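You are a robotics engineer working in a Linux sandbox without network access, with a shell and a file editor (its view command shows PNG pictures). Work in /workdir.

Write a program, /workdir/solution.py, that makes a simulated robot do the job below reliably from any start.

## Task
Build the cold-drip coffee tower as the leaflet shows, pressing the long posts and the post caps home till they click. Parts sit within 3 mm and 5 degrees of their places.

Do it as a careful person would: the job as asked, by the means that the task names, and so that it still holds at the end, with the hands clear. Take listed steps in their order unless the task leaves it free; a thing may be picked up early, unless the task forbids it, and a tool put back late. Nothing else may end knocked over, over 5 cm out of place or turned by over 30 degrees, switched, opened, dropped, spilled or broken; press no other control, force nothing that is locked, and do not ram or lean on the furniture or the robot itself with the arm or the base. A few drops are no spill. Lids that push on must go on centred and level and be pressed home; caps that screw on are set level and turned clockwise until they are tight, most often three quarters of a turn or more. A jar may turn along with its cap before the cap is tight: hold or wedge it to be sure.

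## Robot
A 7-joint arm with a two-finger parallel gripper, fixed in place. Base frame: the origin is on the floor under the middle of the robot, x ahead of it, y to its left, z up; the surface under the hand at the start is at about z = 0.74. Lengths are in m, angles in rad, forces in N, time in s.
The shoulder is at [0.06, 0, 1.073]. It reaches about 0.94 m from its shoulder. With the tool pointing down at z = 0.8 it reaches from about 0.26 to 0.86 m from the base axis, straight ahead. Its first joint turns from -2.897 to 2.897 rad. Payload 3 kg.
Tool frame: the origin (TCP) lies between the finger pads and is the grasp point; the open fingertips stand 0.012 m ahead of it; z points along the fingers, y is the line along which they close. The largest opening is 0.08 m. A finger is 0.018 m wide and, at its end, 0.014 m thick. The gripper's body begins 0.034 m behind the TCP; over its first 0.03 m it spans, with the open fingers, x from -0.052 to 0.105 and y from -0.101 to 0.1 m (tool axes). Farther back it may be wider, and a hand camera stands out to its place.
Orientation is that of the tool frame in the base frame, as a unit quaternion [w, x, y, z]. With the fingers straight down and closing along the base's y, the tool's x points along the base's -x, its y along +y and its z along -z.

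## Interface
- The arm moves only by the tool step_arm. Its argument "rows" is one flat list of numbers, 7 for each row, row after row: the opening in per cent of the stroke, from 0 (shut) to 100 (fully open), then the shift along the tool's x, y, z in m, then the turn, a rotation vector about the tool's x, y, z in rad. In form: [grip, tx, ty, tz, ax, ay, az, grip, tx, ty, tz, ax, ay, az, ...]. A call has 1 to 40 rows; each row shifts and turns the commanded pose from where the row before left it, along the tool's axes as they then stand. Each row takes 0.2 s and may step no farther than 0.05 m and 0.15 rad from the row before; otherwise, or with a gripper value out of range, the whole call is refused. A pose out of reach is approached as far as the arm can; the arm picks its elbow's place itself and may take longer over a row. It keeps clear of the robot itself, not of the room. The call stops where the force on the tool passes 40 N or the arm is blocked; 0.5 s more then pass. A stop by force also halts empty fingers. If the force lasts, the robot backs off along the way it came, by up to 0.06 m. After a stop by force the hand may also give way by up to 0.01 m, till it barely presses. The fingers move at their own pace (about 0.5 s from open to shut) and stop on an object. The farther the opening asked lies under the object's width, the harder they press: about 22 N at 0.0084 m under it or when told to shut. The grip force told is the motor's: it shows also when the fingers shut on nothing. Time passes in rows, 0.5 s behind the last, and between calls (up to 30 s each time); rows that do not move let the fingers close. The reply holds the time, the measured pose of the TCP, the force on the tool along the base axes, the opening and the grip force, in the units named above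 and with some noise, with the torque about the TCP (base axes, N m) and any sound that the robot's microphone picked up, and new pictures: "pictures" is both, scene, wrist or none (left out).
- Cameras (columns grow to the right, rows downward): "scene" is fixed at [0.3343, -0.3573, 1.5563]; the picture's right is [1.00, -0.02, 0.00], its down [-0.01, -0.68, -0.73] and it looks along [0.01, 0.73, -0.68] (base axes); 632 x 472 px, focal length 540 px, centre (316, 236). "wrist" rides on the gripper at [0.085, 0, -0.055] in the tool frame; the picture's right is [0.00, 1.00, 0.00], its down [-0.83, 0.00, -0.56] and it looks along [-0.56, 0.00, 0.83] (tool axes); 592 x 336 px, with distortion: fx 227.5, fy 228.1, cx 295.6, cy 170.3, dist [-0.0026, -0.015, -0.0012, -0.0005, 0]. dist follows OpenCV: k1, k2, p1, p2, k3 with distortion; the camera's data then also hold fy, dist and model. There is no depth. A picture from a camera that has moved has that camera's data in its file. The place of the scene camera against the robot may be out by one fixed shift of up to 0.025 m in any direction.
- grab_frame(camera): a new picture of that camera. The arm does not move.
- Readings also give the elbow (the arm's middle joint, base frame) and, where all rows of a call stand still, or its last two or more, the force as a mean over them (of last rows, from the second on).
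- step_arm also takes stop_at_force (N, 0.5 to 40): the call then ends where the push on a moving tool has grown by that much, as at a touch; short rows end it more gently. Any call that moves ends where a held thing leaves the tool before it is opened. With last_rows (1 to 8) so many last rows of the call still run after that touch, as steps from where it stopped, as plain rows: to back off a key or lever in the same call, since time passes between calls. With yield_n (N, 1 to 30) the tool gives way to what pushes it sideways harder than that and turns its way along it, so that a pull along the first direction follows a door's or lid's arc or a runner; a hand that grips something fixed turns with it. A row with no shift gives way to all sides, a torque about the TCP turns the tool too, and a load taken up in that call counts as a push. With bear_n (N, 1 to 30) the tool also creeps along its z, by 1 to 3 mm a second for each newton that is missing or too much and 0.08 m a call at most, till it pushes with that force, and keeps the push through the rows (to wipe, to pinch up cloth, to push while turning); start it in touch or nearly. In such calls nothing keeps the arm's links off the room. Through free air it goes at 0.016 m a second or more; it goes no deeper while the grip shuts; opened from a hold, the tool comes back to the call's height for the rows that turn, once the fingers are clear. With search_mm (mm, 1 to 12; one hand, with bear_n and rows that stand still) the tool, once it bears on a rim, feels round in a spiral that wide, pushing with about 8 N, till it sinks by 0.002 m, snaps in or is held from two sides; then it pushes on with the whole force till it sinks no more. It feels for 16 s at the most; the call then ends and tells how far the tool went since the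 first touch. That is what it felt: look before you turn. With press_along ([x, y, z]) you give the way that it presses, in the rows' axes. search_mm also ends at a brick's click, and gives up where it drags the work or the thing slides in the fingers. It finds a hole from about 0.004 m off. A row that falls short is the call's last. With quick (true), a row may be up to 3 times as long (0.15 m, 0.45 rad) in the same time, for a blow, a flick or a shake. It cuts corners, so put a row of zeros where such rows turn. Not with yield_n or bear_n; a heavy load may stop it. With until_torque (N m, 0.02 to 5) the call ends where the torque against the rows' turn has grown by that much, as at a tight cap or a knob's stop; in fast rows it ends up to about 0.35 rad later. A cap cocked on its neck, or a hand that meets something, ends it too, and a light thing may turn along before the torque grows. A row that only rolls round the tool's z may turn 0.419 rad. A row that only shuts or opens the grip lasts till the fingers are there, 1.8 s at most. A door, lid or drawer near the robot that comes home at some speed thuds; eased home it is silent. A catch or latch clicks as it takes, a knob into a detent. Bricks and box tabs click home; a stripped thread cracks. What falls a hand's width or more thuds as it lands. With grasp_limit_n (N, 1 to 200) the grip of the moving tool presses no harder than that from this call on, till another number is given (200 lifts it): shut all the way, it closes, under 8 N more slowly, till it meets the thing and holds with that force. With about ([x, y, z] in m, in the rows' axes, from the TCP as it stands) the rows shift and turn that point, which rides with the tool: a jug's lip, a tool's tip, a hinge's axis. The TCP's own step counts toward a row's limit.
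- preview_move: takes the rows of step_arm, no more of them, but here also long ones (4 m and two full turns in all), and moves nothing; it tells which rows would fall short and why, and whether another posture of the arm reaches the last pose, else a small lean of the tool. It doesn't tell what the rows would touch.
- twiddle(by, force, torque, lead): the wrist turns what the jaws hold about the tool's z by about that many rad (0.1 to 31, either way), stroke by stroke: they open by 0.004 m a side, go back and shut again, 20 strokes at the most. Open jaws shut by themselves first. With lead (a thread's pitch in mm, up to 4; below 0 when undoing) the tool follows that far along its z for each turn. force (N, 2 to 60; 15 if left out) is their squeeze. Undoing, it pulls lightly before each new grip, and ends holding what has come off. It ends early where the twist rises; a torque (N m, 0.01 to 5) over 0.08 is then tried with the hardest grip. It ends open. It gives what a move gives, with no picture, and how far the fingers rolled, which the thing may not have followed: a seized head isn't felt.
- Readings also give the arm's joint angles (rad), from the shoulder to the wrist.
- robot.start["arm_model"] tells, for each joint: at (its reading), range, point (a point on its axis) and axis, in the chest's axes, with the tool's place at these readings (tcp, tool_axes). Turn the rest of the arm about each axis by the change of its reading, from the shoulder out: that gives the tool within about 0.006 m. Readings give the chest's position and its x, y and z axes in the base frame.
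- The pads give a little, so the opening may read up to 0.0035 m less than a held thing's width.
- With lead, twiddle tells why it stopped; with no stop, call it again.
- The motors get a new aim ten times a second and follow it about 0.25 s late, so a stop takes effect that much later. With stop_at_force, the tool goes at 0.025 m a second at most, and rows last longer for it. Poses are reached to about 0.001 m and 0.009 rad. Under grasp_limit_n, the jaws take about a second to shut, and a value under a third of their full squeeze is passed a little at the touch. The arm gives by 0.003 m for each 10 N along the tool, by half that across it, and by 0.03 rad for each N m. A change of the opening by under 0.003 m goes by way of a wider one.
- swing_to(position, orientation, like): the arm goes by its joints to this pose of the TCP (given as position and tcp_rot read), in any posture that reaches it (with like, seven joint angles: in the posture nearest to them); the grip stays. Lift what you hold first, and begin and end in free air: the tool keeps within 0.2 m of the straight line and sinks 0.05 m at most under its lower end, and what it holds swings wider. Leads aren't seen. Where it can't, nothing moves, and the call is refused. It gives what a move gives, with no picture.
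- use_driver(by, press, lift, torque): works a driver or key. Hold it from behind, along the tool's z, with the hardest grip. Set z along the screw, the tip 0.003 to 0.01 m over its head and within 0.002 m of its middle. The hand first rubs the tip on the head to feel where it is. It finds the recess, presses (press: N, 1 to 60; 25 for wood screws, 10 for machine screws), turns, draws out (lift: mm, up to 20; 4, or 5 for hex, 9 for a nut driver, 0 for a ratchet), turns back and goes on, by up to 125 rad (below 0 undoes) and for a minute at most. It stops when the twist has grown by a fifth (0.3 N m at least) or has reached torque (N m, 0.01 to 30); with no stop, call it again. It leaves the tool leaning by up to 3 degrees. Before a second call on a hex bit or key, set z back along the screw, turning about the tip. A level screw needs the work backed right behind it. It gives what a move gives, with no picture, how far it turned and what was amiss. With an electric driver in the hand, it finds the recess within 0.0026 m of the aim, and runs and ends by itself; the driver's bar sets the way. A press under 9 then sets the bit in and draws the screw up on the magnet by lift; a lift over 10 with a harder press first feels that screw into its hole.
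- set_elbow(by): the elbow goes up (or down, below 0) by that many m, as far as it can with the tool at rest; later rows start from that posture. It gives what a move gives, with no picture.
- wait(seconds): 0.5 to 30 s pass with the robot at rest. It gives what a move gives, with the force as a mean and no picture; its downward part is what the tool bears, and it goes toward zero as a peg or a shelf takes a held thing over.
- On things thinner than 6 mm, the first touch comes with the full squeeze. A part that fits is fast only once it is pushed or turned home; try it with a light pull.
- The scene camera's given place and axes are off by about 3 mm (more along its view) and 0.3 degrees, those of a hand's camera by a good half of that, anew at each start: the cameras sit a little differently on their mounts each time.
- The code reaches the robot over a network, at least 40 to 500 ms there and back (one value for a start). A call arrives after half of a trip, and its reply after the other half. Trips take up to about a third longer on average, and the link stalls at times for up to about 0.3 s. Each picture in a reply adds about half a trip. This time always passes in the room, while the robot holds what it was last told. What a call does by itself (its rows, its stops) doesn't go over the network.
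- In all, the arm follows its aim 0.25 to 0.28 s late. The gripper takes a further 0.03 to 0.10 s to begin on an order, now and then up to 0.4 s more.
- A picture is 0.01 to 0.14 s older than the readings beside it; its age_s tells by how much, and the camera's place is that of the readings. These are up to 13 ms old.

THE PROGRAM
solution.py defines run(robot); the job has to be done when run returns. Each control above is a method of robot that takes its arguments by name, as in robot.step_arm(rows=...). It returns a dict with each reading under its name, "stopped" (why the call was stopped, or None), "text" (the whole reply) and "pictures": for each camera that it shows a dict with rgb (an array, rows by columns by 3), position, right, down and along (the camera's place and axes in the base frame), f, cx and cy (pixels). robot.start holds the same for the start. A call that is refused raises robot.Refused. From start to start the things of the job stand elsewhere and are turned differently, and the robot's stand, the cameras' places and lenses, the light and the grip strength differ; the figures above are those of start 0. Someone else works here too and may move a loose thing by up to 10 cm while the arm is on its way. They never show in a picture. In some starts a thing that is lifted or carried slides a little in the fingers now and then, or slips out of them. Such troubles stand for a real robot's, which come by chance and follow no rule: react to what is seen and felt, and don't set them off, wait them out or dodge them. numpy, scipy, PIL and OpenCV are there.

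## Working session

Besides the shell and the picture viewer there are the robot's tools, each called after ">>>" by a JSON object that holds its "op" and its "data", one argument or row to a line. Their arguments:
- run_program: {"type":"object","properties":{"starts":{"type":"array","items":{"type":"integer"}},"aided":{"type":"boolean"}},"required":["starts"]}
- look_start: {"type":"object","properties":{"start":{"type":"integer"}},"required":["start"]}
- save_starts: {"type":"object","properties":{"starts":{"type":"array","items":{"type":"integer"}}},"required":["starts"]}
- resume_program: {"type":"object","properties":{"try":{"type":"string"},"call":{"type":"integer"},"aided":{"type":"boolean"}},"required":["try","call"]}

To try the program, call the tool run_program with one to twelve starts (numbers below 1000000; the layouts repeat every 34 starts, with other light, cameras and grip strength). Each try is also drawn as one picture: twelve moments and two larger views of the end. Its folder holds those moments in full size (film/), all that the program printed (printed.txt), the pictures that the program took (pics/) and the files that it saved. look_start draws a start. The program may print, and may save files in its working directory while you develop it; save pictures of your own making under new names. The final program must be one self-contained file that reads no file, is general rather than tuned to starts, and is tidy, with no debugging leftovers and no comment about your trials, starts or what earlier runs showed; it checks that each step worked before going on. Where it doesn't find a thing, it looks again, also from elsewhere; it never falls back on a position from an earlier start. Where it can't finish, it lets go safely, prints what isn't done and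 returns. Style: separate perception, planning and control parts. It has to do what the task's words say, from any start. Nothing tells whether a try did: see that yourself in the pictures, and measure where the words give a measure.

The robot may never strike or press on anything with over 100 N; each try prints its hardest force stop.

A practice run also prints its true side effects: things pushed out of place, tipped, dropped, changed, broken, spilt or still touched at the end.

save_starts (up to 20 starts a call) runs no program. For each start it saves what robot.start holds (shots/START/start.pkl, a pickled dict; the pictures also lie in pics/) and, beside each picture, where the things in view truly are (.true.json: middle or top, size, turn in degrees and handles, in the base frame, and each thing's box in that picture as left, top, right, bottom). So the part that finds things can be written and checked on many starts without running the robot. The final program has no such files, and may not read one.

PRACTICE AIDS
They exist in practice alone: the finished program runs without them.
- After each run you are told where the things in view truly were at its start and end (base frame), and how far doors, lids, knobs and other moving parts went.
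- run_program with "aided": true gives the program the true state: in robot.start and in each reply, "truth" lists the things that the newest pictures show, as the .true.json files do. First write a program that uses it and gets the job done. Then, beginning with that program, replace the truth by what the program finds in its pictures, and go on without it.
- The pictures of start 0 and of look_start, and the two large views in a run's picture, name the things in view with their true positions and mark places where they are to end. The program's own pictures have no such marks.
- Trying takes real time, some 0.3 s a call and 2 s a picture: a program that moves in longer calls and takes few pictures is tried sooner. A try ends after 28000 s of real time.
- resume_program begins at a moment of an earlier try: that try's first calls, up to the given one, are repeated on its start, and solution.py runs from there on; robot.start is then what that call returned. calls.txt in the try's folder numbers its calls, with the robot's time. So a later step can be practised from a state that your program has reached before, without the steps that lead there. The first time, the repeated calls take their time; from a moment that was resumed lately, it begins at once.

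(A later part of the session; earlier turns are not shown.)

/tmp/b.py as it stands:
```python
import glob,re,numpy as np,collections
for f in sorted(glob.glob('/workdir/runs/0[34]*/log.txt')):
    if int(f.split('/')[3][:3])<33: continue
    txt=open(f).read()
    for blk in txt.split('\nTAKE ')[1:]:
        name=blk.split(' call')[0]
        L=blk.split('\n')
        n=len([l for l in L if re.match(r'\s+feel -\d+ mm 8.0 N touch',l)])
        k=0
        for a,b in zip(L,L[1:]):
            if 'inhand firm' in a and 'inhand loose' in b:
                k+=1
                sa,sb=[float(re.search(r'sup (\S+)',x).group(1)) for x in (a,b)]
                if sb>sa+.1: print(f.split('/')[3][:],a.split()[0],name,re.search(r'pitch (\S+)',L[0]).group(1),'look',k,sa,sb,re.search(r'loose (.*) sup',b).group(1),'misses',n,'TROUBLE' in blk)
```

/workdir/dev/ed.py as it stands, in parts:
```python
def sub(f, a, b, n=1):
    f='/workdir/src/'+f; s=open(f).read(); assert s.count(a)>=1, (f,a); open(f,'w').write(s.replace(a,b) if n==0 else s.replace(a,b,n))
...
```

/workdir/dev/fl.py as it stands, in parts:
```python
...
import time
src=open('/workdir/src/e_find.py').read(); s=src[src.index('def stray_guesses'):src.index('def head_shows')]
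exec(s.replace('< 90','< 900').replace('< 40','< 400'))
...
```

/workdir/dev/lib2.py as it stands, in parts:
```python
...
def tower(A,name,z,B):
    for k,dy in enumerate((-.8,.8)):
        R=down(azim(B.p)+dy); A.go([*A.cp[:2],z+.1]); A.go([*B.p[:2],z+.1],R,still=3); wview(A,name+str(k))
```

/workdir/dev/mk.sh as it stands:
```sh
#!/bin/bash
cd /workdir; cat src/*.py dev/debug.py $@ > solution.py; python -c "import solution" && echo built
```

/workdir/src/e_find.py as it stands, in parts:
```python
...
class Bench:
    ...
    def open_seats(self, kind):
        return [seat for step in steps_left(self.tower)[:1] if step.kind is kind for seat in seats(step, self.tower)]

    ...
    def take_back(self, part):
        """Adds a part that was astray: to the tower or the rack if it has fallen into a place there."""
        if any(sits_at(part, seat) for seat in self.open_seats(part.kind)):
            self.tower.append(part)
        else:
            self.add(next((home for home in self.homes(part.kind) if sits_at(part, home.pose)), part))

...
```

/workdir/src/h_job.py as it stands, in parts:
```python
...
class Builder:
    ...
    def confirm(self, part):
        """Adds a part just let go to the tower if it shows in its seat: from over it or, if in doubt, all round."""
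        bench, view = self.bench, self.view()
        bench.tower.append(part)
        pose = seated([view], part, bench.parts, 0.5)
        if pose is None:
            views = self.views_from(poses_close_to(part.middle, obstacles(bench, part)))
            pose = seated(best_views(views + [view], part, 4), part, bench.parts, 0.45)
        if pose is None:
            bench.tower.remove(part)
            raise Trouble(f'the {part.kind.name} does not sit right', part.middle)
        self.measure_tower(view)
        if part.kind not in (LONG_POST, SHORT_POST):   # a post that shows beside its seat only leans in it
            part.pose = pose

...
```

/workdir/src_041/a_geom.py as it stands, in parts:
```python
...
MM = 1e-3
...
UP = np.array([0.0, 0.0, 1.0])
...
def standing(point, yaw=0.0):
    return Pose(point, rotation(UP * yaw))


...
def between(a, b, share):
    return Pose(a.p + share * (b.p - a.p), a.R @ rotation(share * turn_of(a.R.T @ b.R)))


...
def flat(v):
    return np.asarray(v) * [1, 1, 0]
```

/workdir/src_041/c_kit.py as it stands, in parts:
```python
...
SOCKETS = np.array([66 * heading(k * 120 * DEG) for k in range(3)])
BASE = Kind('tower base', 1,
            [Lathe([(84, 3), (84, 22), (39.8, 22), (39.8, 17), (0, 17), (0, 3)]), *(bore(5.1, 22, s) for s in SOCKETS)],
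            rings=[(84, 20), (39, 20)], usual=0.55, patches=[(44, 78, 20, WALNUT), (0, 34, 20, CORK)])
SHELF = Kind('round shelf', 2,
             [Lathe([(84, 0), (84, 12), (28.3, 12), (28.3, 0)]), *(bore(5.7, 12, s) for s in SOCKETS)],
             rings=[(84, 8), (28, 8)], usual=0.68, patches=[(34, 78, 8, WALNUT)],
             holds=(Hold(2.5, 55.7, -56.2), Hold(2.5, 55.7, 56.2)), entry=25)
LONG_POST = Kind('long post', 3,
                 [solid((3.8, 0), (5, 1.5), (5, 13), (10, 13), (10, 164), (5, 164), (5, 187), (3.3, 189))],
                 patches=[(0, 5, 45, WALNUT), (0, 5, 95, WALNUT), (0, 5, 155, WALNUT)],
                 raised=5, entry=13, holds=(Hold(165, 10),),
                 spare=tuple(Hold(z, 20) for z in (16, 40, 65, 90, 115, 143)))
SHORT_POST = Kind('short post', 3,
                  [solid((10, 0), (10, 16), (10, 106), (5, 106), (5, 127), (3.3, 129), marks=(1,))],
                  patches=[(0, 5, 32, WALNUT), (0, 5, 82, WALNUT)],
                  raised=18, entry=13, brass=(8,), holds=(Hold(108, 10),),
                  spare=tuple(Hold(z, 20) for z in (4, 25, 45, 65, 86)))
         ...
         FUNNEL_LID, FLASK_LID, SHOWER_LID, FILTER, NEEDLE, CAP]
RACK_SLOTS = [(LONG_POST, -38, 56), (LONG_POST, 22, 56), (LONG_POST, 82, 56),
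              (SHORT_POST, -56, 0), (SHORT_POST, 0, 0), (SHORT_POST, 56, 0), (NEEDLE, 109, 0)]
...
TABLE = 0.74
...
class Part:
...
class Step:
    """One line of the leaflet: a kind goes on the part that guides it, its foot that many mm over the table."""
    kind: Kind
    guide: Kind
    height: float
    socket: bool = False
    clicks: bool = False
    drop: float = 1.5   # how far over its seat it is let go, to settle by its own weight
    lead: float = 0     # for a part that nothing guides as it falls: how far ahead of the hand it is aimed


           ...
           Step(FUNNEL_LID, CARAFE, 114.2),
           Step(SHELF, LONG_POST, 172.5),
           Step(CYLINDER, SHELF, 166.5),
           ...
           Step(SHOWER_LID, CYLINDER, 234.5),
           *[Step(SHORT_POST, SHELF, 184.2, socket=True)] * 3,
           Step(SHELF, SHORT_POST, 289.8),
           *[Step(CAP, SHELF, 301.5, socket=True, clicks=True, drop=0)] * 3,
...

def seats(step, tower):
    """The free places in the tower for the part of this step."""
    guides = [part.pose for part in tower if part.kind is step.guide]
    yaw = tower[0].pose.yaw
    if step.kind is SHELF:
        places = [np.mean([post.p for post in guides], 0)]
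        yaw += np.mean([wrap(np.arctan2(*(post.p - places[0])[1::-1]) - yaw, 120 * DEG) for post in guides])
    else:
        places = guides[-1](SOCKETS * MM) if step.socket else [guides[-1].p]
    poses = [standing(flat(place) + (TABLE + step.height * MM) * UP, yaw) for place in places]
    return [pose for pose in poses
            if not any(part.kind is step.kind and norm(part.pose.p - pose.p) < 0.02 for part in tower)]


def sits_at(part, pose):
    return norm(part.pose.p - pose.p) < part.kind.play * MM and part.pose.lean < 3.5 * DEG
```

>>> {"op": "run_program", "data": {
  "starts": [151,153,155,156,139,118,161,162]
}}

```text
start 151: the program ran to its end; ended at 1319 s after 556 calls; force stops 0; side effects: none; picture: runs/042_start151/film.png
truly, at the start (base frame, m): tower base middle [0.31, 0.385, 0.751], turned -53.0 degrees; short post middle [0.549, 0.356, 0.822], turned -66.0 degrees; short post middle [0.572, 0.305, 0.822], turned -66.0 degrees; short post middle [0.595, 0.254, 0.822], turned -66.0 degrees; round shelf middle [0.223, 0.59, 0.746], turned -45.0 degrees; round shelf middle [-0.066, 0.633, 0.746], turned 45.0 degrees; glass carafe middle [0.356, 0.165, 0.792], turned -34.0 degrees; funnel lid middle [0.463, 0.476, 0.75], turned 67.0 degrees; grounds cylinder middle [0.408, 0.266, 0.777], turned -128.0 degrees; filter disc middle [0.112, 0.358, 0.769], turned -70.0 degrees; shower lid middle [0.207, 0.287, 0.749], turned -127.0 degrees; water flask middle [0.534, 0.089, 0.792], turned 17.0 degrees; flask lid middle [0.059, 0.741, 0.75], turned 9.0 degrees; valve needle middle [0.617, 0.206, 0.807], turned -66.0 degrees; long post middle [0.607, 0.363, 0.839], turned -66.0 degrees; post cap middle [0.485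, 0.374, 0.751], turned 22.0 degrees
truly, at the end (base frame, m): tower base middle [0.31, 0.385, 0.751], turned -53.0 degrees; short post middle [0.248, 0.41, 0.989], turned -93.0 degrees; short post middle [0.319, 0.319, 0.989], turned -83.0 degrees; short post middle [0.362, 0.425, 0.989], turned -122.0 degrees; round shelf middle [0.309, 0.384, 0.918], turned -53.0 degrees; round shelf middle [0.309, 0.385, 1.035], turned -52.0 degrees; glass carafe middle [0.309, 0.384, 0.809], turned -36.0 degrees; grounds cylinder middle [0.309, 0.384, 0.944], turned -33.0 degrees; filter disc middle [0.309, 0.384, 0.943], turned -63.0 degrees; shower lid middle [0.309, 0.384, 0.984], turned -109.0 degrees; water flask middle [0.308, 0.385, 1.078], turned 104.0 degrees; flask lid middle [0.308, 0.384, 1.132], turned -23.0 degrees; valve needle middle [0.308, 0.384, 1.098], turned -32.0 degrees; long post middle [0.249, 0.41, 0.844], turned -93.0 degrees; post cap middle [0.319, 0.319, 1.052], turned 109.0 degrees; long post middle [0.318, 0.319, 0.844], turned -83.0 degrees
Setback: the part slipped out of the fingers.
The tower is built.

start 153: the program ran to its end; ended at 912 s after 406 calls; force stops 0; side effects: none; picture: runs/042_start153/film.png
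truly, at the start (base frame, m): tower base middle [0.449, 0.483, 0.751], turned -47.0 degrees; short post middle [0.553, 0.396, 0.822], turned -42.0 degrees; short post middle [0.595, 0.359, 0.822], turned -42.0 degrees; short post middle [0.637, 0.322, 0.822], turned -42.0 degrees; round shelf middle [0.314, 0.674, 0.746], turned -45.0 degrees; round shelf middle [0.022, 0.75, 0.746], turned 7.0 degrees; glass carafe middle [0.335, 0.265, 0.792], turned -56.0 degrees; funnel lid middle [0.092, 0.5, 0.75], turned 60.0 degrees; grounds cylinder middle [0.582, 0.128, 0.777], turned 163.0 degrees; filter disc middle [0.226, 0.301, 0.769], turned -61.0 degrees; shower lid middle [0.231, 0.409, 0.749], turned -42.0 degrees; water flask middle [0.733, 0.096, 0.792], turned 104.0 degrees; flask lid middle [0.229, 0.824, 0.75], turned 80.0 degrees; valve needle middle [0.677, 0.287, 0.807], turned -42.0 degrees; long post middle [0.604, 0.426, 0.839], turned -42.0 degrees; post cap middle [0.268, 0.557, 0.751], turned 41.0 degrees
truly, at the end (base frame, m): tower base middle [0.449, 0.483, 0.751], turned -47.0 degrees; short post middle [0.386, 0.501, 0.989], turned -97.0 degrees; short post middle [0.498, 0.528, 0.989], turned -106.0 degrees; short post middle [0.465, 0.419, 0.989], turned 73.0 degrees; round shelf middle [0.45, 0.483, 0.918], turned -47.0 degrees; round shelf middle [0.449, 0.483, 1.035], turned 73.0 degrees; glass carafe middle [0.449, 0.482, 0.809], turned -52.0 degrees; funnel lid middle [0.45, 0.482, 0.864], turned 154.0 degrees; grounds cylinder middle [0.45, 0.482, 0.944], turned -133.0 degrees; filter disc middle [0.45, 0.482, 0.943], turned -67.0 degrees; shower lid middle [0.449, 0.481, 0.984], turned -58.0 degrees; water flask middle [0.45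, 0.483, 1.078], turned 147.0 degrees; flask lid middle [0.45, 0.483, 1.132], turned 74.0 degrees; valve needle middle [0.45, 0.483, 1.098], turned -17.0 degrees; long post middle [0.386, 0.502, 0.844], turned 23.0 degrees; post cap middle [0.465, 0.419, 1.052], turned 54.0 degrees
The tower is built.

start 155: the program ran to its end; ended at 1097 s after 432 calls; force stops 0; side effects: none; picture: runs/042_start155/film.png
truly, at the start (base frame, m): tower base middle [0.545, -0.055, 0.751], turned 134.0 degrees; short post middle [0.472, -0.231, 0.822], turned -87.0 degrees; short post middle [0.476, -0.287, 0.822], turned -87.0 degrees; short post middle [0.479, -0.343, 0.822], turned -87.0 degrees; round shelf middle [0.57, 0.181, 0.746], turned -100.0 degrees; round shelf middle [0.478, 0.442, 0.746], turned -92.0 degrees; glass carafe middle [0.355, -0.244, 0.792], turned 137.0 degrees; funnel lid middle [0.298, -0.049, 0.75], turned -154.0 degrees; grounds cylinder middle [0.682, -0.311, 0.777], turned 7.0 degrees; filter disc middle [0.352, 0.11, 0.769], turned 110.0 degrees; shower lid middle [0.381, -0.007, 0.749], turned 1.0 degrees; water flask middle [0.352, -0.418, 0.792], turned 147.0 degrees; flask lid middle [0.638, 0.391, 0.75], turned 120.0 degrees; valve needle middle [0.482, -0.396, 0.807], turned -87.0 degrees; long post middle [0.529, -0.245, 0.839], turned -87.0 degrees; post cap middle [0.335, 0.2, 0.751], turned -27.0 degrees
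truly, at the end (base frame, m): tower base middle [0.545, -0.055, 0.751], turned 134.0 degrees; short post middle [0.53, 0.009, 0.989], turned -2.0 degrees; short post middle [0.609, -0.074, 0.989], turned -26.0 degrees; short post middle [0.497, -0.1, 0.989], turned 25.0 degrees; round shelf middle [0.545, -0.055, 0.918], turned -106.0 degrees; round shelf middle [0.546, -0.055, 1.035], turned -106.0 degrees; glass carafe middle [0.544, -0.055, 0.809], turned 151.0 degrees; grounds cylinder middle [0.545, -0.056, 0.944], turned 52.0 degrees; filter disc middle [0.546, -0.055, 0.943], turned 83.0 degrees; shower lid middle [0.545, -0.055, 0.984], turned 17.0 degrees; water flask middle [0.547, -0.054, 1.078], turned -180.0 degrees; flask lid middle [0.546, -0.054, 1.132], turned 105.0 degrees; valve needle middle [0.546, -0.054, 1.098], turned -46.0 degrees; long post middle [0.529, 0.009, 0.844], turned -26.0 degrees; post cap middle [0.609, -0.074, 1.052], turned -52.0 degrees; long post middle [0.608, -0.073, 0.844], turned -37.0 degrees
Setback: the part slipped out of the fingers.
The tower is built.

start 156: the program ran to its end; ended at 1063 s after 427 calls; force stops 0; side effects: none; picture: runs/042_start156/film.png
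truly, at the start (base frame, m): tower base middle [0.486, 0.539, 0.751], turned -46.0 degrees; short post middle [0.613, 0.343, 0.822], turned -10.0 degrees; short post middle [0.669, 0.334, 0.822], turned -10.0 degrees; short post middle [0.724, 0.325, 0.822], turned -10.0 degrees; round shelf middle [0.311, 0.644, 0.746], turned -47.0 degrees; round shelf middle [0.006, 0.711, 0.746], turned -39.0 degrees; glass carafe middle [0.538, 0.287, 0.792], turned 128.0 degrees; funnel lid middle [0.12, 0.609, 0.75], turned -34.0 degrees; grounds cylinder middle [0.343, 0.3, 0.777], turned 179.0 degrees; filter disc middle [0.239, 0.533, 0.769], turned -49.0 degrees; shower lid middle [0.108, 0.5, 0.749], turned 113.0 degrees; water flask middle [0.641, 0.082, 0.792], turned -41.0 degrees; flask lid middle [0.215, 0.796, 0.75], turned 72.0 degrees; valve needle middle [0.776, 0.316, 0.807], turned -10.0 degrees; long post middle [0.64, 0.396, 0.839], turned -10.0 degrees; post cap middle [0.366, 0.45, 0.751], turned 155.0 degrees
truly, at the end (base frame, m): tower base middle [0.486, 0.539, 0.751], turned -46.0 degrees; short post middle [0.423, 0.558, 0.989], turned 43.0 degrees; short post middle [0.533, 0.585, 0.989], turned 43.0 degrees; short post middle [0.502, 0.475, 0.989], turned 84.0 degrees; round shelf middle [0.486, 0.539, 0.918], turned -46.0 degrees; round shelf middle [0.486, 0.539, 1.035], turned -46.0 degrees; glass carafe middle [0.486, 0.539, 0.809], turned 172.0 degrees; grounds cylinder middle [0.486, 0.538, 0.944], turned -105.0 degrees; filter disc middle [0.486, 0.538, 0.943], turned -66.0 degrees; shower lid middle [0.487, 0.537, 0.984], turned 56.0 degrees; water flask middle [0.486, 0.54, 1.078], turned 3.0 degrees; flask lid middle [0.486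, 0.541, 1.132], turned 46.0 degrees; valve needle middle [0.486, 0.54, 1.098], turned 24.0 degrees; long post middle [0.423, 0.558, 0.844], turned 23.0 degrees; post cap middle [0.533, 0.585, 1.052], turned -152.0 degrees; long post middle [0.534, 0.585, 0.844], turned 24.0 degrees
Setback: the grounds cylinder is not where it was.
The tower is built.

start 139: the program ran to its end; ended at 1060 s after 423 calls; force stops 0; side effects: none; picture: runs/042_start139/film.png
truly, at the start (base frame, m): tower base middle [0.545, 0.415, 0.751], turned -72.0 degrees; short post middle [0.666, 0.289, 0.822], turned -58.0 degrees; short post middle [0.696, 0.242, 0.822], turned -58.0 degrees; short post middle [0.726, 0.195, 0.822], turned -58.0 degrees; round shelf middle [0.359, 0.564, 0.746], turned -52.0 degrees; round shelf middle [0.047, 0.62, 0.746], turned 59.0 degrees; glass carafe middle [0.408, 0.181, 0.792], turned -82.0 degrees; funnel lid middle [0.298, 0.415, 0.75], turned 43.0 degrees; grounds cylinder middle [0.538, 0.04, 0.777], turned 117.0 degrees; filter disc middle [0.242, 0.347, 0.769], turned 136.0 degrees; shower lid middle [0.15, 0.481, 0.749], turned -51.0 degrees; water flask middle [0.685, -0.059, 0.792], turned -99.0 degrees; flask lid middle [0.256, 0.758, 0.75], turned 61.0 degrees; valve needle middle [0.754, 0.149, 0.807], turned -58.0 degrees; long post middle [0.723, 0.304, 0.839], turned -58.0 degrees; post cap middle [0.367, 0.389, 0.751], turned 119.0 degrees
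truly, at the end (base frame, m): tower base middle [0.545, 0.415, 0.751], turned -72.0 degrees; short post middle [0.496, 0.46, 0.989], turned -113.0 degrees; short post middle [0.608, 0.435, 0.989], turned 18.0 degrees; short post middle [0.531, 0.351, 0.989], turned 48.0 degrees; round shelf middle [0.546, 0.415, 0.918], turned -72.0 degrees; round shelf middle [0.545, 0.416, 1.035], turned 48.0 degrees; glass carafe middle [0.544, 0.416, 0.809], turned -94.0 degrees; funnel lid middle [0.545, 0.417, 0.864], turned 80.0 degrees; grounds cylinder middle [0.546, 0.415, 0.944], turned 164.0 degrees; filter disc middle [0.545, 0.415, 0.943], turned 114.0 degrees; shower lid middle [0.545, 0.415, 0.984], turned -103.0 degrees; water flask middle [0.545, 0.417, 1.078], turned -51.0 degrees; flask lid middle [0.545, 0.418, 1.132], turned 49.0 degrees; valve needle middle [0.546, 0.418, 1.098], turned -32.0 degrees; long post middle [0.496, 0.46, 0.844], turned -113.0 degrees; post cap middle [0.608, 0.435, 1.052], turned 117.0 degrees
The tower is built.

start 118: the program ran to its end; ended at 1108 s after 457 calls; force stops 0; side effects: none; picture: runs/042_start118/film.png
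truly, at the start (base frame, m): tower base middle [0.577, 0.509, 0.751], turned 146.0 degrees; short post middle [0.505, 0.262, 0.822], turned -40.0 degrees; short post middle [0.547, 0.225, 0.822], turned -40.0 degrees; short post middle [0.59, 0.189, 0.822], turned -40.0 degrees; round shelf middle [0.297, 0.591, 0.746], turned -46.0 degrees; round shelf middle [-0.004, 0.646, 0.746], turned 121.0 degrees; glass carafe middle [0.466, 0.152, 0.792], turned 76.0 degrees; funnel lid middle [0.245, 0.331, 0.75], turned 138.0 degrees; grounds cylinder middle [0.642, 0.009, 0.777], turned -171.0 degrees; filter disc middle [0.253, 0.437, 0.769], turned 135.0 degrees; shower lid middle [0.14, 0.524, 0.749], turned 25.0 degrees; water flask middle [0.744, 0.111, 0.792], turned -65.0 degrees; flask lid middle [0.228, 0.746, 0.75], turned -129.0 degrees; long post middle [0.555, 0.292, 0.839], turned -40.0 degrees; post cap middle [0.333, 0.363, 0.751], turned 21.0 degrees; long post middle [0.6, 0.254, 0.839], turned -40.0 degrees
truly, at the end (base frame, m): tower base middle [0.577, 0.509, 0.751], turned 146.0 degrees; short post middle [0.548, 0.568, 0.989], turned 26.0 degrees; short post middle [0.54, 0.454, 0.989], turned 37.0 degrees; round shelf middle [0.578, 0.509, 0.918], turned 26.0 degrees; round shelf middle [0.577, 0.509, 1.035], turned 27.0 degrees; glass carafe middle [0.577, 0.51, 0.809], turned 42.0 degrees; funnel lid middle [0.577, 0.51, 0.864], turned -166.0 degrees; grounds cylinder middle [0.577, 0.508, 0.944], turned 175.0 degrees; filter disc middle [0.579, 0.508, 0.943], turned 111.0 degrees; shower lid middle [0.577, 0.509, 0.984], turned -18.0 degrees; water flask middle [0.577, 0.51, 1.078], turned -40.0 degrees; flask lid middle [0.576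, 0.511, 1.132], turned -153.0 degrees; valve needle middle [0.576, 0.511, 1.098], turned -44.0 degrees; long post middle [0.548, 0.569, 0.844], turned 16.0 degrees; post cap middle [0.548, 0.568, 1.052], turned 18.0 degrees; long post middle [0.643, 0.505, 0.844], turned -14.0 degrees
Setback: the round shelf is not where it was.
The tower is built.

start 161: the program ran to its end; ended at 988 s after 457 calls; force stops 0; side effects: none; picture: runs/042_start161/film.png
truly, at the start (base frame, m): tower base middle [0.482, 0.396, 0.751], turned 133.0 degrees; short post middle [0.602, 0.314, 0.822], turned -41.0 degrees; short post middle [0.644, 0.277, 0.822], turned -41.0 degrees; short post middle [0.686, 0.24, 0.822], turned -41.0 degrees; round shelf middle [0.275, 0.584, 0.746], turned -40.0 degrees; round shelf middle [0.073, 0.755, 0.746], turned 72.0 degrees; glass carafe middle [0.702, 0.474, 0.792], turned 162.0 degrees; funnel lid middle [0.533, 0.573, 0.75], turned 147.0 degrees; grounds cylinder middle [0.5, 0.179, 0.777], turned 128.0 degrees; filter disc middle [0.327, 0.314, 0.769], turned 122.0 degrees; shower lid middle [0.122, 0.5, 0.749], turned -65.0 degrees; water flask middle [0.686, -0.021, 0.792], turned -47.0 degrees; flask lid middle [0.322, 0.749, 0.75], turned -151.0 degrees; valve needle middle [0.726, 0.205, 0.807], turned -41.0 degrees; long post middle [0.652, 0.344, 0.839], turned -41.0 degrees; post cap middle [0.561, 0.265, 0.751], turned 2.0 degrees
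truly, at the end (base frame, m): tower base middle [0.482, 0.396, 0.751], turned 133.0 degrees; short post middle [0.467, 0.46, 0.989], turned -96.0 degrees; short post middle [0.434, 0.35, 0.989], turned -117.0 degrees; short post middle [0.546, 0.377, 0.989], turned 4.0 degrees; round shelf middle [0.483, 0.395, 0.918], turned -107.0 degrees; round shelf middle [0.483, 0.395, 1.035], turned 13.0 degrees; glass carafe middle [0.482, 0.396, 0.809], turned 106.0 degrees; grounds cylinder middle [0.482, 0.395, 0.944], turned 121.0 degrees; filter disc middle [0.483, 0.396, 0.943], turned 105.0 degrees; water flask middle [0.483, 0.394, 1.078], turned -3.0 degrees; flask lid middle [0.482, 0.393, 1.132], turned -160.0 degrees; valve needle middle [0.481, 0.393, 1.098], turned -16.0 degrees; long post middle [0.467, 0.46, 0.844], turned 13.0 degrees; post cap middle [0.467, 0.46, 1.052], turned 86.0 degrees; long post middle [0.434, 0.35, 0.844], turned 14.0 degrees; post cap middle [0.546, 0.377, 1.052], turned 142.0 degrees
The tower is built.

start 162: the program ran to its end; ended at 915 s after 446 calls; force stops 0; side effects: none; picture: runs/042_start162/film.png
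truly, at the start (base frame, m): tower base middle [0.501, 0.37, 0.751], turned -149.0 degrees; short post middle [0.569, 0.226, 0.822], turned -45.0 degrees; short post middle [0.608, 0.187, 0.822], turned -45.0 degrees; short post middle [0.648, 0.147, 0.822], turned -45.0 degrees; round shelf middle [0.338, 0.532, 0.746], turned -23.0 degrees; round shelf middle [0.006, 0.603, 0.746], turned -70.0 degrees; glass carafe middle [0.477, 0.12, 0.792], turned -20.0 degrees; funnel lid middle [0.319, 0.196, 0.75], turned 136.0 degrees; grounds cylinder middle [0.715, 0.415, 0.777], turned -69.0 degrees; filter disc middle [0.279, 0.365, 0.769], turned -176.0 degrees; shower lid middle [0.135, 0.359, 0.749], turned -97.0 degrees; water flask middle [0.645, -0.098, 0.792], turned 168.0 degrees; flask lid middle [0.217, 0.659, 0.75], turned -115.0 degrees; valve needle middle [0.685, 0.109, 0.807], turned -45.0 degrees; long post middle [0.621, 0.253, 0.839], turned -45.0 degrees; post cap middle [0.364, 0.239, 0.751], turned -69.0 degrees
truly, at the end (base frame, m): tower base middle [0.501, 0.37, 0.751], turned -149.0 degrees; short post middle [0.533, 0.428, 0.989], turned -119.0 degrees; short post middle [0.434, 0.369, 0.989], turned 21.0 degrees; short post middle [0.534, 0.313, 0.989], turned 21.0 degrees; round shelf middle [0.501, 0.37, 0.918], turned -29.0 degrees; round shelf middle [0.5, 0.37, 1.035], turned -149.0 degrees; glass carafe middle [0.501, 0.369, 0.809], turned 21.0 degrees; grounds cylinder middle [0.501, 0.369, 0.944], turned -78.0 degrees; filter disc middle [0.502, 0.368, 0.943], turned 172.0 degrees; water flask middle [0.499, 0.37, 1.078], turned -141.0 degrees; flask lid middle [0.499, 0.371, 1.132], turned -141.0 degrees; valve needle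 middle [0.499, 0.371, 1.098], turned -18.0 degrees; long post middle [0.435, 0.369, 0.844], turned 8.0 degrees; post cap middle [0.533, 0.428, 1.052], turned -52.0 degrees; long post middle [0.533, 0.428, 0.844], turned 31.0 degrees; post cap middle [0.534, 0.313, 1.052], turned -114.0 degrees
The tower is built.
```

```bash
cd /workdir && cat dev/offs.py && for r in 041 042; do OMP_NUM_THREADS=1 python dev/offs.py $r; done; python /tmp/b.py | grep ^042; grep -c "8.0 N touch" runs/042*/log.txt; grep -h "STOP\|pop" runs/042*/log.txt | cut -c1-150
```

```text
import re,glob,sys,numpy as np
np.set_printoptions(precision=1,suppress=True,linewidth=200)
num=lambda s:np.array(s.split(),float)
R={}
for f in sorted(sum([glob.glob(f'runs/{r}_*/log.txt') for r in sys.argv[1].split(',')],[])):
    for blk in open(f).read().split('TAKE ')[1:]:
        m=re.match(r'(.*?) call .* at \[(.*?)\] lean 0 pitch (-?\d+)->(-?\d+) turn (-?\d+)->(-?\d+).* goal \[(.*?)\]',blk)
        if not m or 'TROUBLE' in blk or num(m[7])[2]<1: continue
        k=m[1]; g=num(m[7]); a=np.arctan2(g[1],g[0]-60)+np.radians(float(m[6])); A=np.array([[np.cos(a),np.sin(a)],[-np.sin(a),np.cos(a)]])
        loc=re.findall(r'locate '+k+r' \[(.*?)\] sup ([\d.]+)',blk); tw=re.findall(r'locate tower\d+ \[(.*?)\]',blk); ih=re.findall(r'firm \[.*?\] foot \[(.*?)\]',blk); ft=re.findall(r'feel .* foot \[(.*?)\]',blk)
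        if len(loc)<2: continue
        R.setdefault(k,[]).append(np.r_[A@num(loc[-1][0])[:2],A@num(tw[-1])[:2],A@num(tw[0])[:2],sum(num(x) for x in ih)[:2],A@(num(ft[-1])-g-[*num(tw[0])[:2],0])[:2]])
        if k in sys.argv[2:]: print(f.split('/')[1],R[k][-1],m[3],m[6],loc[-1][1])
print('part after (along camera, left); tower after; tower before; in-hand foot (tool x,y); last foot - goal')
for k,v in R.items(): print('%-17s'%k,np.mean(v,0),'sd',np.std(v,0))
part after (along camera, left); tower after; tower before; in-hand foot (tool x,y); last foot - goal
long post         [ 0.2  0.1  0.2 -0.   0.   0.  -0.1  0.   0.1  0.2] sd [0.4 0.3 0.2 0.2 0.3 0.2 0.6 0.7 0.5 0.6]
glass carafe      [-0.6  0.3  0.1  0.2  0.  -0.  -0.6  0.3 -0.1  0.3] sd [0.6 0.6 0.4 0.3 0.6 0.3 1.  0.8 0.6 0.7]
funnel lid        [-0.2  0.2 -0.   0.1 -0.3  0.1  0.4  0.3  0.1  0.2] sd [0.6 0.6 0.2 0.3 0.4 0.2 0.9 0.9 0.6 0.5]
round shelf       [ 0.  -0.2  0.  -0.2  0.1  0.2  0.2 -0.2 -0.1 -0. ] sd [0.5 0.5 0.5 0.5 0.2 0.2 0.9 0.9 0.7 0.6]
grounds cylinder  [-0.5 -0.3 -0.  -0.1 -0.   0.1  0.   0.3 -0.2 -0.2] sd [0.5 0.8 0.2 0.1 0.2 0.2 0.4 0.6 0.5 0.8]
filter disc       [-0.7  0.4 -0.1  0.1  0.1  0.  -0.   0.  -0.1  0.1] sd [0.9 0.8 0.1 0.1 0.2 0.1 0.3 0.6 0.7 0.9]
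shower lid        [-0.6 -0.1 -0.2 -0.1  0.1  0.1 -0.1  0.2 -0.  -0.1] sd [0.3 0.4 0.1 0.1 0.2 0.2 0.6 0.8 0.3 0.4]
short post        [-0.7  0.2 -0.1 -0.   0.1 -0.  -0.2 -0.1  0.2  0.1] sd [0.7 0.7 0.2 0.2 0.2 0.2 0.7 0.8 0.5 0.6]
post cap          [ 0.   0.1  0.1 -0.  -0.1  0.1 -0.3  0.1  0.4  0.3] sd [0.4 0.3 0.3 0.2 0.3 0.3 0.6 0.7 0.5 0.5]
water flask       [ 0.4 -0.2  0.2 -0.2  0.1 -0.1  0.8  0.1  0.   0.1] sd [0.5 0.6 0.2 0.2 0.2 0.4 1.  0.8 0.5 0.7]
flask lid         [-0.   0.1  0.  -0.  -0.3  0.2 -0.2  0.3  0.1  0.3] sd [0.3 0.3 0.2 0.2 0.2 0.2 0.5 0.8 0.3 0.3]
valve needle      [-0.4  0.8 -0.   0.2  0.  -0.1 -0.3 -0.5  1.   0.6] sd [1.  0.9 0.3 0.2 0.4 0.2 0.5 0.7 1.2 0.9]
part after (along camera, left); tower after; tower before; in-hand foot (tool x,y); last foot - goal
long post         [ 0.3  0.   0.1 -0.1 -0.1  0.  -0.1 -0.1  0.4  0.1] sd [0.5 0.2 0.2 0.2 0.3 0.2 0.8 0.8 0.6 0.7]
glass carafe      [-0.9  0.3  0.1  0.3 -0.3 -0.1 -0.7  0.  -0.3  0.2] sd [0.4 0.5 0.2 0.2 0.2 0.2 0.5 0.5 0.5 0.6]
funnel lid        [-0.1 -0.2  0.1 -0.  -0.3  0.3  0.2  0.7  0.  -0.2] sd [0.4 0.6 0.1 0.3 0.3 0.3 0.7 0.7 0.4 0.6]
round shelf       [ 0.1 -0.2  0.1 -0.2  0.1  0.3  0.1  0.   0.1 -0.1] sd [0.5 0.6 0.4 0.5 0.2 0.2 0.7 0.9 0.5 0.8]
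grounds cylinder  [-0.5 -0.2 -0.  -0.  -0.1  0.  -0.   0.1 -0.  -0.2] sd [0.7 0.4 0.2 0.1 0.2 0.3 0.6 1.  0.6 0.5]
filter disc       [-0.4 -0.2  0.   0.1 -0.  -0.   0.2  0.1  0.   0.2] sd [0.5 1.  0.1 0.1 0.1 0.2 0.4 0.7 0.6 0.6]
shower lid        [-0.6  0.4 -0.1  0.1  0.  -0.  -0.1  0.2 -0.2  0.5] sd [0.4 0.6 0.2 0.1 0.2 0.1 0.6 0.9 0.2 0.6]
short post        [-0.5  0.2 -0.1 -0.1 -0.   0.  -0.3 -0.   0.2  0.1] sd [0.6 0.5 0.2 0.2 0.3 0.2 0.8 0.9 0.5 0.6]
post cap          [-0.1  0.1 -0.  -0.  -0.   0.1 -0.3  0.1  0.4  0. ] sd [0.5 0.3 0.2 0.2 0.4 0.3 0.7 0.7 0.5 0.5]
water flask       [ 0.3  0.5  0.  -0.  -0.1 -0.   0.8  0.3 -0.   0.5] sd [0.8 0.8 0.2 0.2 0.1 0.1 1.  0.5 0.8 0.7]
flask lid         [-0.3 -0.2 -0.2 -0.1 -0.1  0.  -0.6  0.1  0.  -0.1] sd [0.6 0.4 0.5 0.2 0.2 0.2 0.8 0.9 0.7 0.4]
valve needle      [-0.7  0.8  0.   0.1  0.2 -0.  -0.3 -0.7  0.2  1. ] sd [0.7 0.7 0.2 0.3 0.5 0.1 0.6 0.8 0.9 0.9]
042_start162 v24 long post 0->0 look 3 0.5 0.91 [  0.6   0.8   2.1   0.9 -55.2   0. ] foot [-10.4  -4.9  -2.5] misses 0 False
runs/042_start118/log.txt:0
runs/042_start139/log.txt:0
runs/042_start151/log.txt:0
runs/042_start153/log.txt:0
runs/042_start155/log.txt:0
runs/042_start156/log.txt:0
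runs/042_start161/log.txt:0
runs/042_start162/log.txt:0
      HEARD  pop net 2 call 276 F [-0.7 -0.6  0.1] z 306.9
      HEARD  pop net 2 call 167 F [-0.6  0.5 -1.3] z 187.0
      HEARD  pop net 2 call 192 F [ 2.7  1.2 -0.7] z 189.2
      STOP call 203 ['position: [0.3803, 0.3006, 1.0247]', 'contact_force: [-1.1, 0.8, 1.2]', 'grip_width: 0.0', 'gripper_force: 31.2', 'joint angles:
      HEARD  snap, pop net 4 call 472 F [ 0.1 -0.2  0.1] z 318.7
      HEARD  pop net 2 call 160 F [-0.8 -1.5 -1.4] z 186.0
      HEARD  pop net 2 call 274 F [-0.1 -1.3 -0.8] z 305.8
      STOP call 242 ['position: [0.4708, -0.1775, 1.0014]', 'contact_force: [0.0, 0.6, 2.4]', 'grip_width: 0.0002', 'gripper_force: 16.4', 'joint angl
      HEARD  pop net 2 call 267 F [ 0.1 -0.1  0.1] z 305.4
      HEARD  pop net 2 call 287 F [ 0.3  0.9 -0.8] z 306.2
      HEARD  pop net 2 call 188 F [ 0.5 -0.1 -1.5] z 210.4
      HEARD  snap, pop net 4 call 365 F [ 0.5  0.5 -1.7] z 317.0
      HEARD  pop net 2 call 171 F [-0.9  0.3 -1.3] z 189.4
```

```bash
cd /workdir/dev && cat > /tmp/e.py <<'E'
from ed import *
between('c_kit.py','def seats(step, tower):','    return [pose for pose in poses','''def seats(step, tower):
    """The free places in the tower for the part of this step.

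    One in the middle lies halfway from its guide to the tower's axis, so that the play of the parts does not add up.
    """
    base, guide = tower[0].pose, [part.pose for part in tower if part.kind is step.guide][-1]
    places = guide(SOCKETS * MM) if step.socket else [(guide.p + base.p) / 2]
    poses = [standing(flat(place) + (TABLE + step.height * MM) * UP, base.yaw) for place in places]
''')
sub('c_kit.py','Step(SHELF, LONG_POST, 172.5)','Step(SHELF, BASE, 172.5)')
sub('c_kit.py','Step(SHELF, SHORT_POST, 289.8)','Step(SHELF, BASE, 289.8)')
sub('c_kit.py','Step(SHORT_POST, SHELF, 184.2','Step(SHORT_POST, BASE, 184.2')
sub('c_kit.py','a kind goes on the part that guides it, its foot that many mm over the table.','a kind is lined up with its guide, its foot that many mm over the table.')
sub('c_kit.py','RACK_SLOTS = [','POSTS = (LONG_POST, SHORT_POST)   # one that shows beside its seat only leans in it\nRACK_SLOTS = [')
sub('h_job.py','''not in (LONG_POST, SHORT_POST):   # a post that shows beside its seat only leans in it''','not in POSTS:')
sub('e_find.py','''        if any(sits_at(part, seat) for seat in self.open_seats(part.kind)):
            self.tower.append(part)
''','''        seat = next((seat for seat in self.open_seats(part.kind) if sits_at(part, seat)), None)
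        if seat:
            self.tower.append(Part(part.kind, seat) if part.kind in POSTS else part)
''')
E
PYTHONPATH=.:$PYTHONPATH python /tmp/e.py; cat drop.py; cat drops.json | head -c 600; grep -n "guide" ../src/*.py; cat ../src/a_geom.py
```

```text
# ---- forced drops (development only)
import os as _os, re as _rx, json as _js
_start = int((_rx.findall(r'start(\d+)', _os.getcwd()) or [-1])[-1])
_plan = _js.load(open('/workdir/dev/drops.json')).get(str(_start), {})
_drops, _stop, _count = [tuple(d) for d in _plan.get('drops', [])], _plan.get('stop'), {}
class _Done(Exception): pass
_take0, _travel0, _advance0 = Builder.take, Builder.travel, Builder.advance
def _take(b, way):
    _count[way.part.kind.name] = _count.get(way.part.kind.name, 0) + 1
    _take0(b, way)
def _travel(b, *goals):
    goal = next(g for g in goals if b.route_to(g) or g is goals[-1])
    hit = [d for d in _drops if b.held and d[0] == b.held.kind.name and d[1] == _count[d[0]]]
    if hit:
        _drops.remove(hit[0]); poses = b.route_to(goal); steps = b.arm.steps(poses[:-1], 0.04)
        k = max(int(hit[0][2] * len(steps)), 0)
        if k > 3: b.arm.move(*steps[:k - 3])
        rows = b.arm.rows(steps[max(k - 3, 0):k + 3])
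        for i in range(7 * min(k, 2), len(rows), 7): rows[i] = min(100, (b.way.take.hold.width + 12) / .8)
        b.arm.note(b.arm.robot.step_arm(rows=rows)); b.arm.aim = b.arm.tool
        b.arm.set_jaws(0); _log('  FORCED DROP', hit[0], _mm(b.arm.tool.p))
        raise Dropped('the part slipped out of the fingers')
    _travel0(b, *goals)
def _advance(b, step):
    if _stop and len(b.bench.tower) >= _stop: raise _Done()
    _advance0(b, step)
Builder.take, Builder.travel, Builder.advance = _take, _travel, _advance
_build0 = Builder.build
def _build(b):
    try: _build0(b)
    except _Done: pass
Builder.build = _build
SETBACKS = _plan.get('setbacks', 6)
_run1 = run
def run(robot):
    if not _plan: return print('no plan', _os.getcwd())
    _run1(robot)
_survey0, _advance1, _hid = Builder.survey, Builder.advance, []
def _survey(b):
    _survey0(b)
    if 'tangent' in _plan:
        B = b.bench; part = next(p for p in B.loose if p.kind is SHORT_POST); c = B.tower[0].pose.p
        F = imagined(B, gone=[p for p in B.loose if p.kind not in (CAP, FLASK, FLASK_LID, NEEDLE)]); F.tower = list(B.tower)
        for step in LEAFLET[:11]: F.tower.append(Part(step.kind, seats(step, F.tower)[0]))
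        for a, s in product(np.arange(0, 360, 30) * DEG + azimuth(c), (1, -1)):
            t = s * heading(a + np.pi / 2); pose = pointing(c + _plan['tangent'] * MM * heading(a) + .01 * UP - .0645 * t, t); laid = Part(SHORT_POST, pose)
            if clearances(np.c_[pose(np.linspace(0, .129, 9)[:, None] * UP), [.01] * 9], obstacles(B)).min() < .004 or can_take(laid, imagined(F, come=[laid])): continue
            way = b.choose(transfers(part, pose, B))
            if way and next(shoves(laid, imagined(F, come=[laid])), None):
                b.take(way); b.set_down(way.goal, way.put); _hid.append(B.clutter); B.clutter = np.vstack([B.clutter, columns_of([B.loose.pop()])]); _log('  TANGENT laid'); break
def _advance2(b, step):
    if _hid and len(b.bench.tower) == 12: b.bench.clutter = _hid.pop()
    _advance1(b, step)
Builder.survey, Builder.advance = _survey, _advance2
{"143":{"doubt":1,"setbacks":14},
 "214":{"doubt":1,"setbacks":14},
 "144":{"drops":[["filter disc",1,0.15],["post cap",1,0.15],["valve needle",1,0.15]],"setbacks":14},
 "145":{"drops":[["filter disc",1,0.35],["post cap",2,0.3],["shower lid",1,0.1]],"setbacks":14},
 "147":{"drops":[["filter disc",1,0.55],["post cap",3,0.55]],"setbacks":14},
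 "148":{"drops":[["filter disc",1,0.25],["post cap",1,0.4],["post cap",3,0.2]],"setbacks":14}}
../src/c_kit.py:160:    """One line of the leaflet: a kind is lined up with its guide, its foot that many mm over the table."""
../src/c_kit.py:162:    guide: Kind
../src/c_kit.py:167:    lead: float = 0     # for a part that nothing guides as it falls: how far ahead of the hand it is aimed
../src/c_kit.py:195:    One in the middle lies halfway from its guide to the tower's axis, so that the play of the parts does not add up.
../src/c_kit.py:197:    base, guide = tower[0].pose, [part.pose for part in tower if part.kind is step.guide][-1]
../src/c_kit.py:198:    places = guide(SOCKETS * MM) if step.socket else [(guide.p + base.p) / 2]
../src/f_plan.py:454:    ready = any(other.kind is step.guide for other in bench.tower)
"""Builds the cold-drip coffee tower in the order of its leaflet.

Sections: geometry, the kit, perception, planning, control, the job.
"""
from contextlib import suppress
from copy import copy
from dataclasses import dataclass, replace
from functools import cached_property, lru_cache
from itertools import chain, combinations, product

import cv2
import numpy as np
from scipy import ndimage
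from scipy.spatial import KDTree
from scipy.spatial.distance import cdist
from scipy.spatial.transform import Rotation

# ============================================================== geometry

MM = 1e-3
DEG = np.pi / 180
UP = np.array([0.0, 0.0, 1.0])
SHOULDER = np.array([0.06, 0.0, 1.073])


def rotation(vector):
    return cv2.Rodrigues(np.asarray(vector, float))[0]


def turn_of(matrix):
    return Rotation.from_matrix(matrix).as_rotvec()


def norm(v):
    return float(np.vdot(v, v)) ** 0.5


def unit(v):
    v = np.asarray(v, float)
    return v / (max(norm(v), 1e-12) if v.ndim == 1 else np.linalg.norm(v, axis=-1, keepdims=True).clip(1e-12))


def cross(a, b):
    return np.array([a[1] * b[2] - a[2] * b[1], a[2] * b[0] - a[0] * b[2], a[0] * b[1] - a[1] * b[0]])


def wrap(angle, period=2 * np.pi):
    return (angle + period / 2) % period - period / 2


def heading(angle):
    return np.array([np.cos(angle), np.sin(angle), 0.0])


def swing_between(a, b):
    """The least rotation that takes the unit vector a to b."""
    axis = np.cross(a, b)
    return rotation(unit(axis) * np.arctan2(norm(axis), a @ b))


class Pose:
    """A rigid placement: rotation matrix R and origin p."""

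    def __init__(self, p=(0, 0, 0), R=None):
        self.p = np.array(p, float)
        self.R = np.eye(3) if R is None else np.array(R, float)

    def __matmul__(self, other):
        return Pose(self.R @ other.p + self.p, self.R @ other.R)

    def __call__(self, points):
        return np.asarray(points) @ self.R.T + self.p

    def inverse(self):
        return Pose(-self.R.T @ self.p, self.R.T)

    def shifted(self, by):
        return Pose(self.p + by, self.R)

    def nudged(self, six):
        """Shifted and turned in its own axes."""
        return self @ Pose(six[:3], rotation(six[3:6]))

    @property
    def axis(self):
        return self.R[:, 2]

    @property
    def yaw(self):
        return float(np.arctan2(self.R[1, 0], self.R[0, 0]))

    @property
    def lean(self):
        return float(np.arctan2(np.hypot(self.R[0, 2], self.R[1, 2]), self.R[2, 2]))


def standing(point, yaw=0.0):
    return Pose(point, rotation(UP * yaw))


def pointing(point, axis):
    return Pose(point, swing_between(UP, unit(axis + 1e-9 * heading(0))))


def hand_down(yaw, pitch=0.0):
    """The tool pointing down, its camera looking toward yaw; a pitch above zero swings the fingers that way."""
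    cy, sy, cp, sp = np.cos(yaw), np.sin(yaw), np.cos(pitch), np.sin(pitch)
    return np.array([[-cy * cp, -sy, cy * sp], [-sy * cp, cy, sy * sp], [-sp, 0, -cp]])


def between(a, b, share):
    return Pose(a.p + share * (b.p - a.p), a.R @ rotation(share * turn_of(a.R.T @ b.R)))


def at_height(pose, z):
    return pose.shifted((z - pose.p[2]) * UP)


def flat(v):
    return np.asarray(v) * [1, 1, 0]
```

```bash
cd /workdir && ls && bash dev/mk.sh && OMP_NUM_THREADS=1 timeout 550 python dev/plan.py 15 17 3 2>&1 | tail -40
```

```text
dev
pics
runs
shots
solution.py
src
src_026
src_031
src_034
src_039
src_041
start0
view
built
15 r0.46 STAND fuli:0/1, poca:-34/30 | 47 172 47 | 12s
17 r0.62  | 47 47 47 | 7s
3 r0.64  | 47 47 47 | 7s
```

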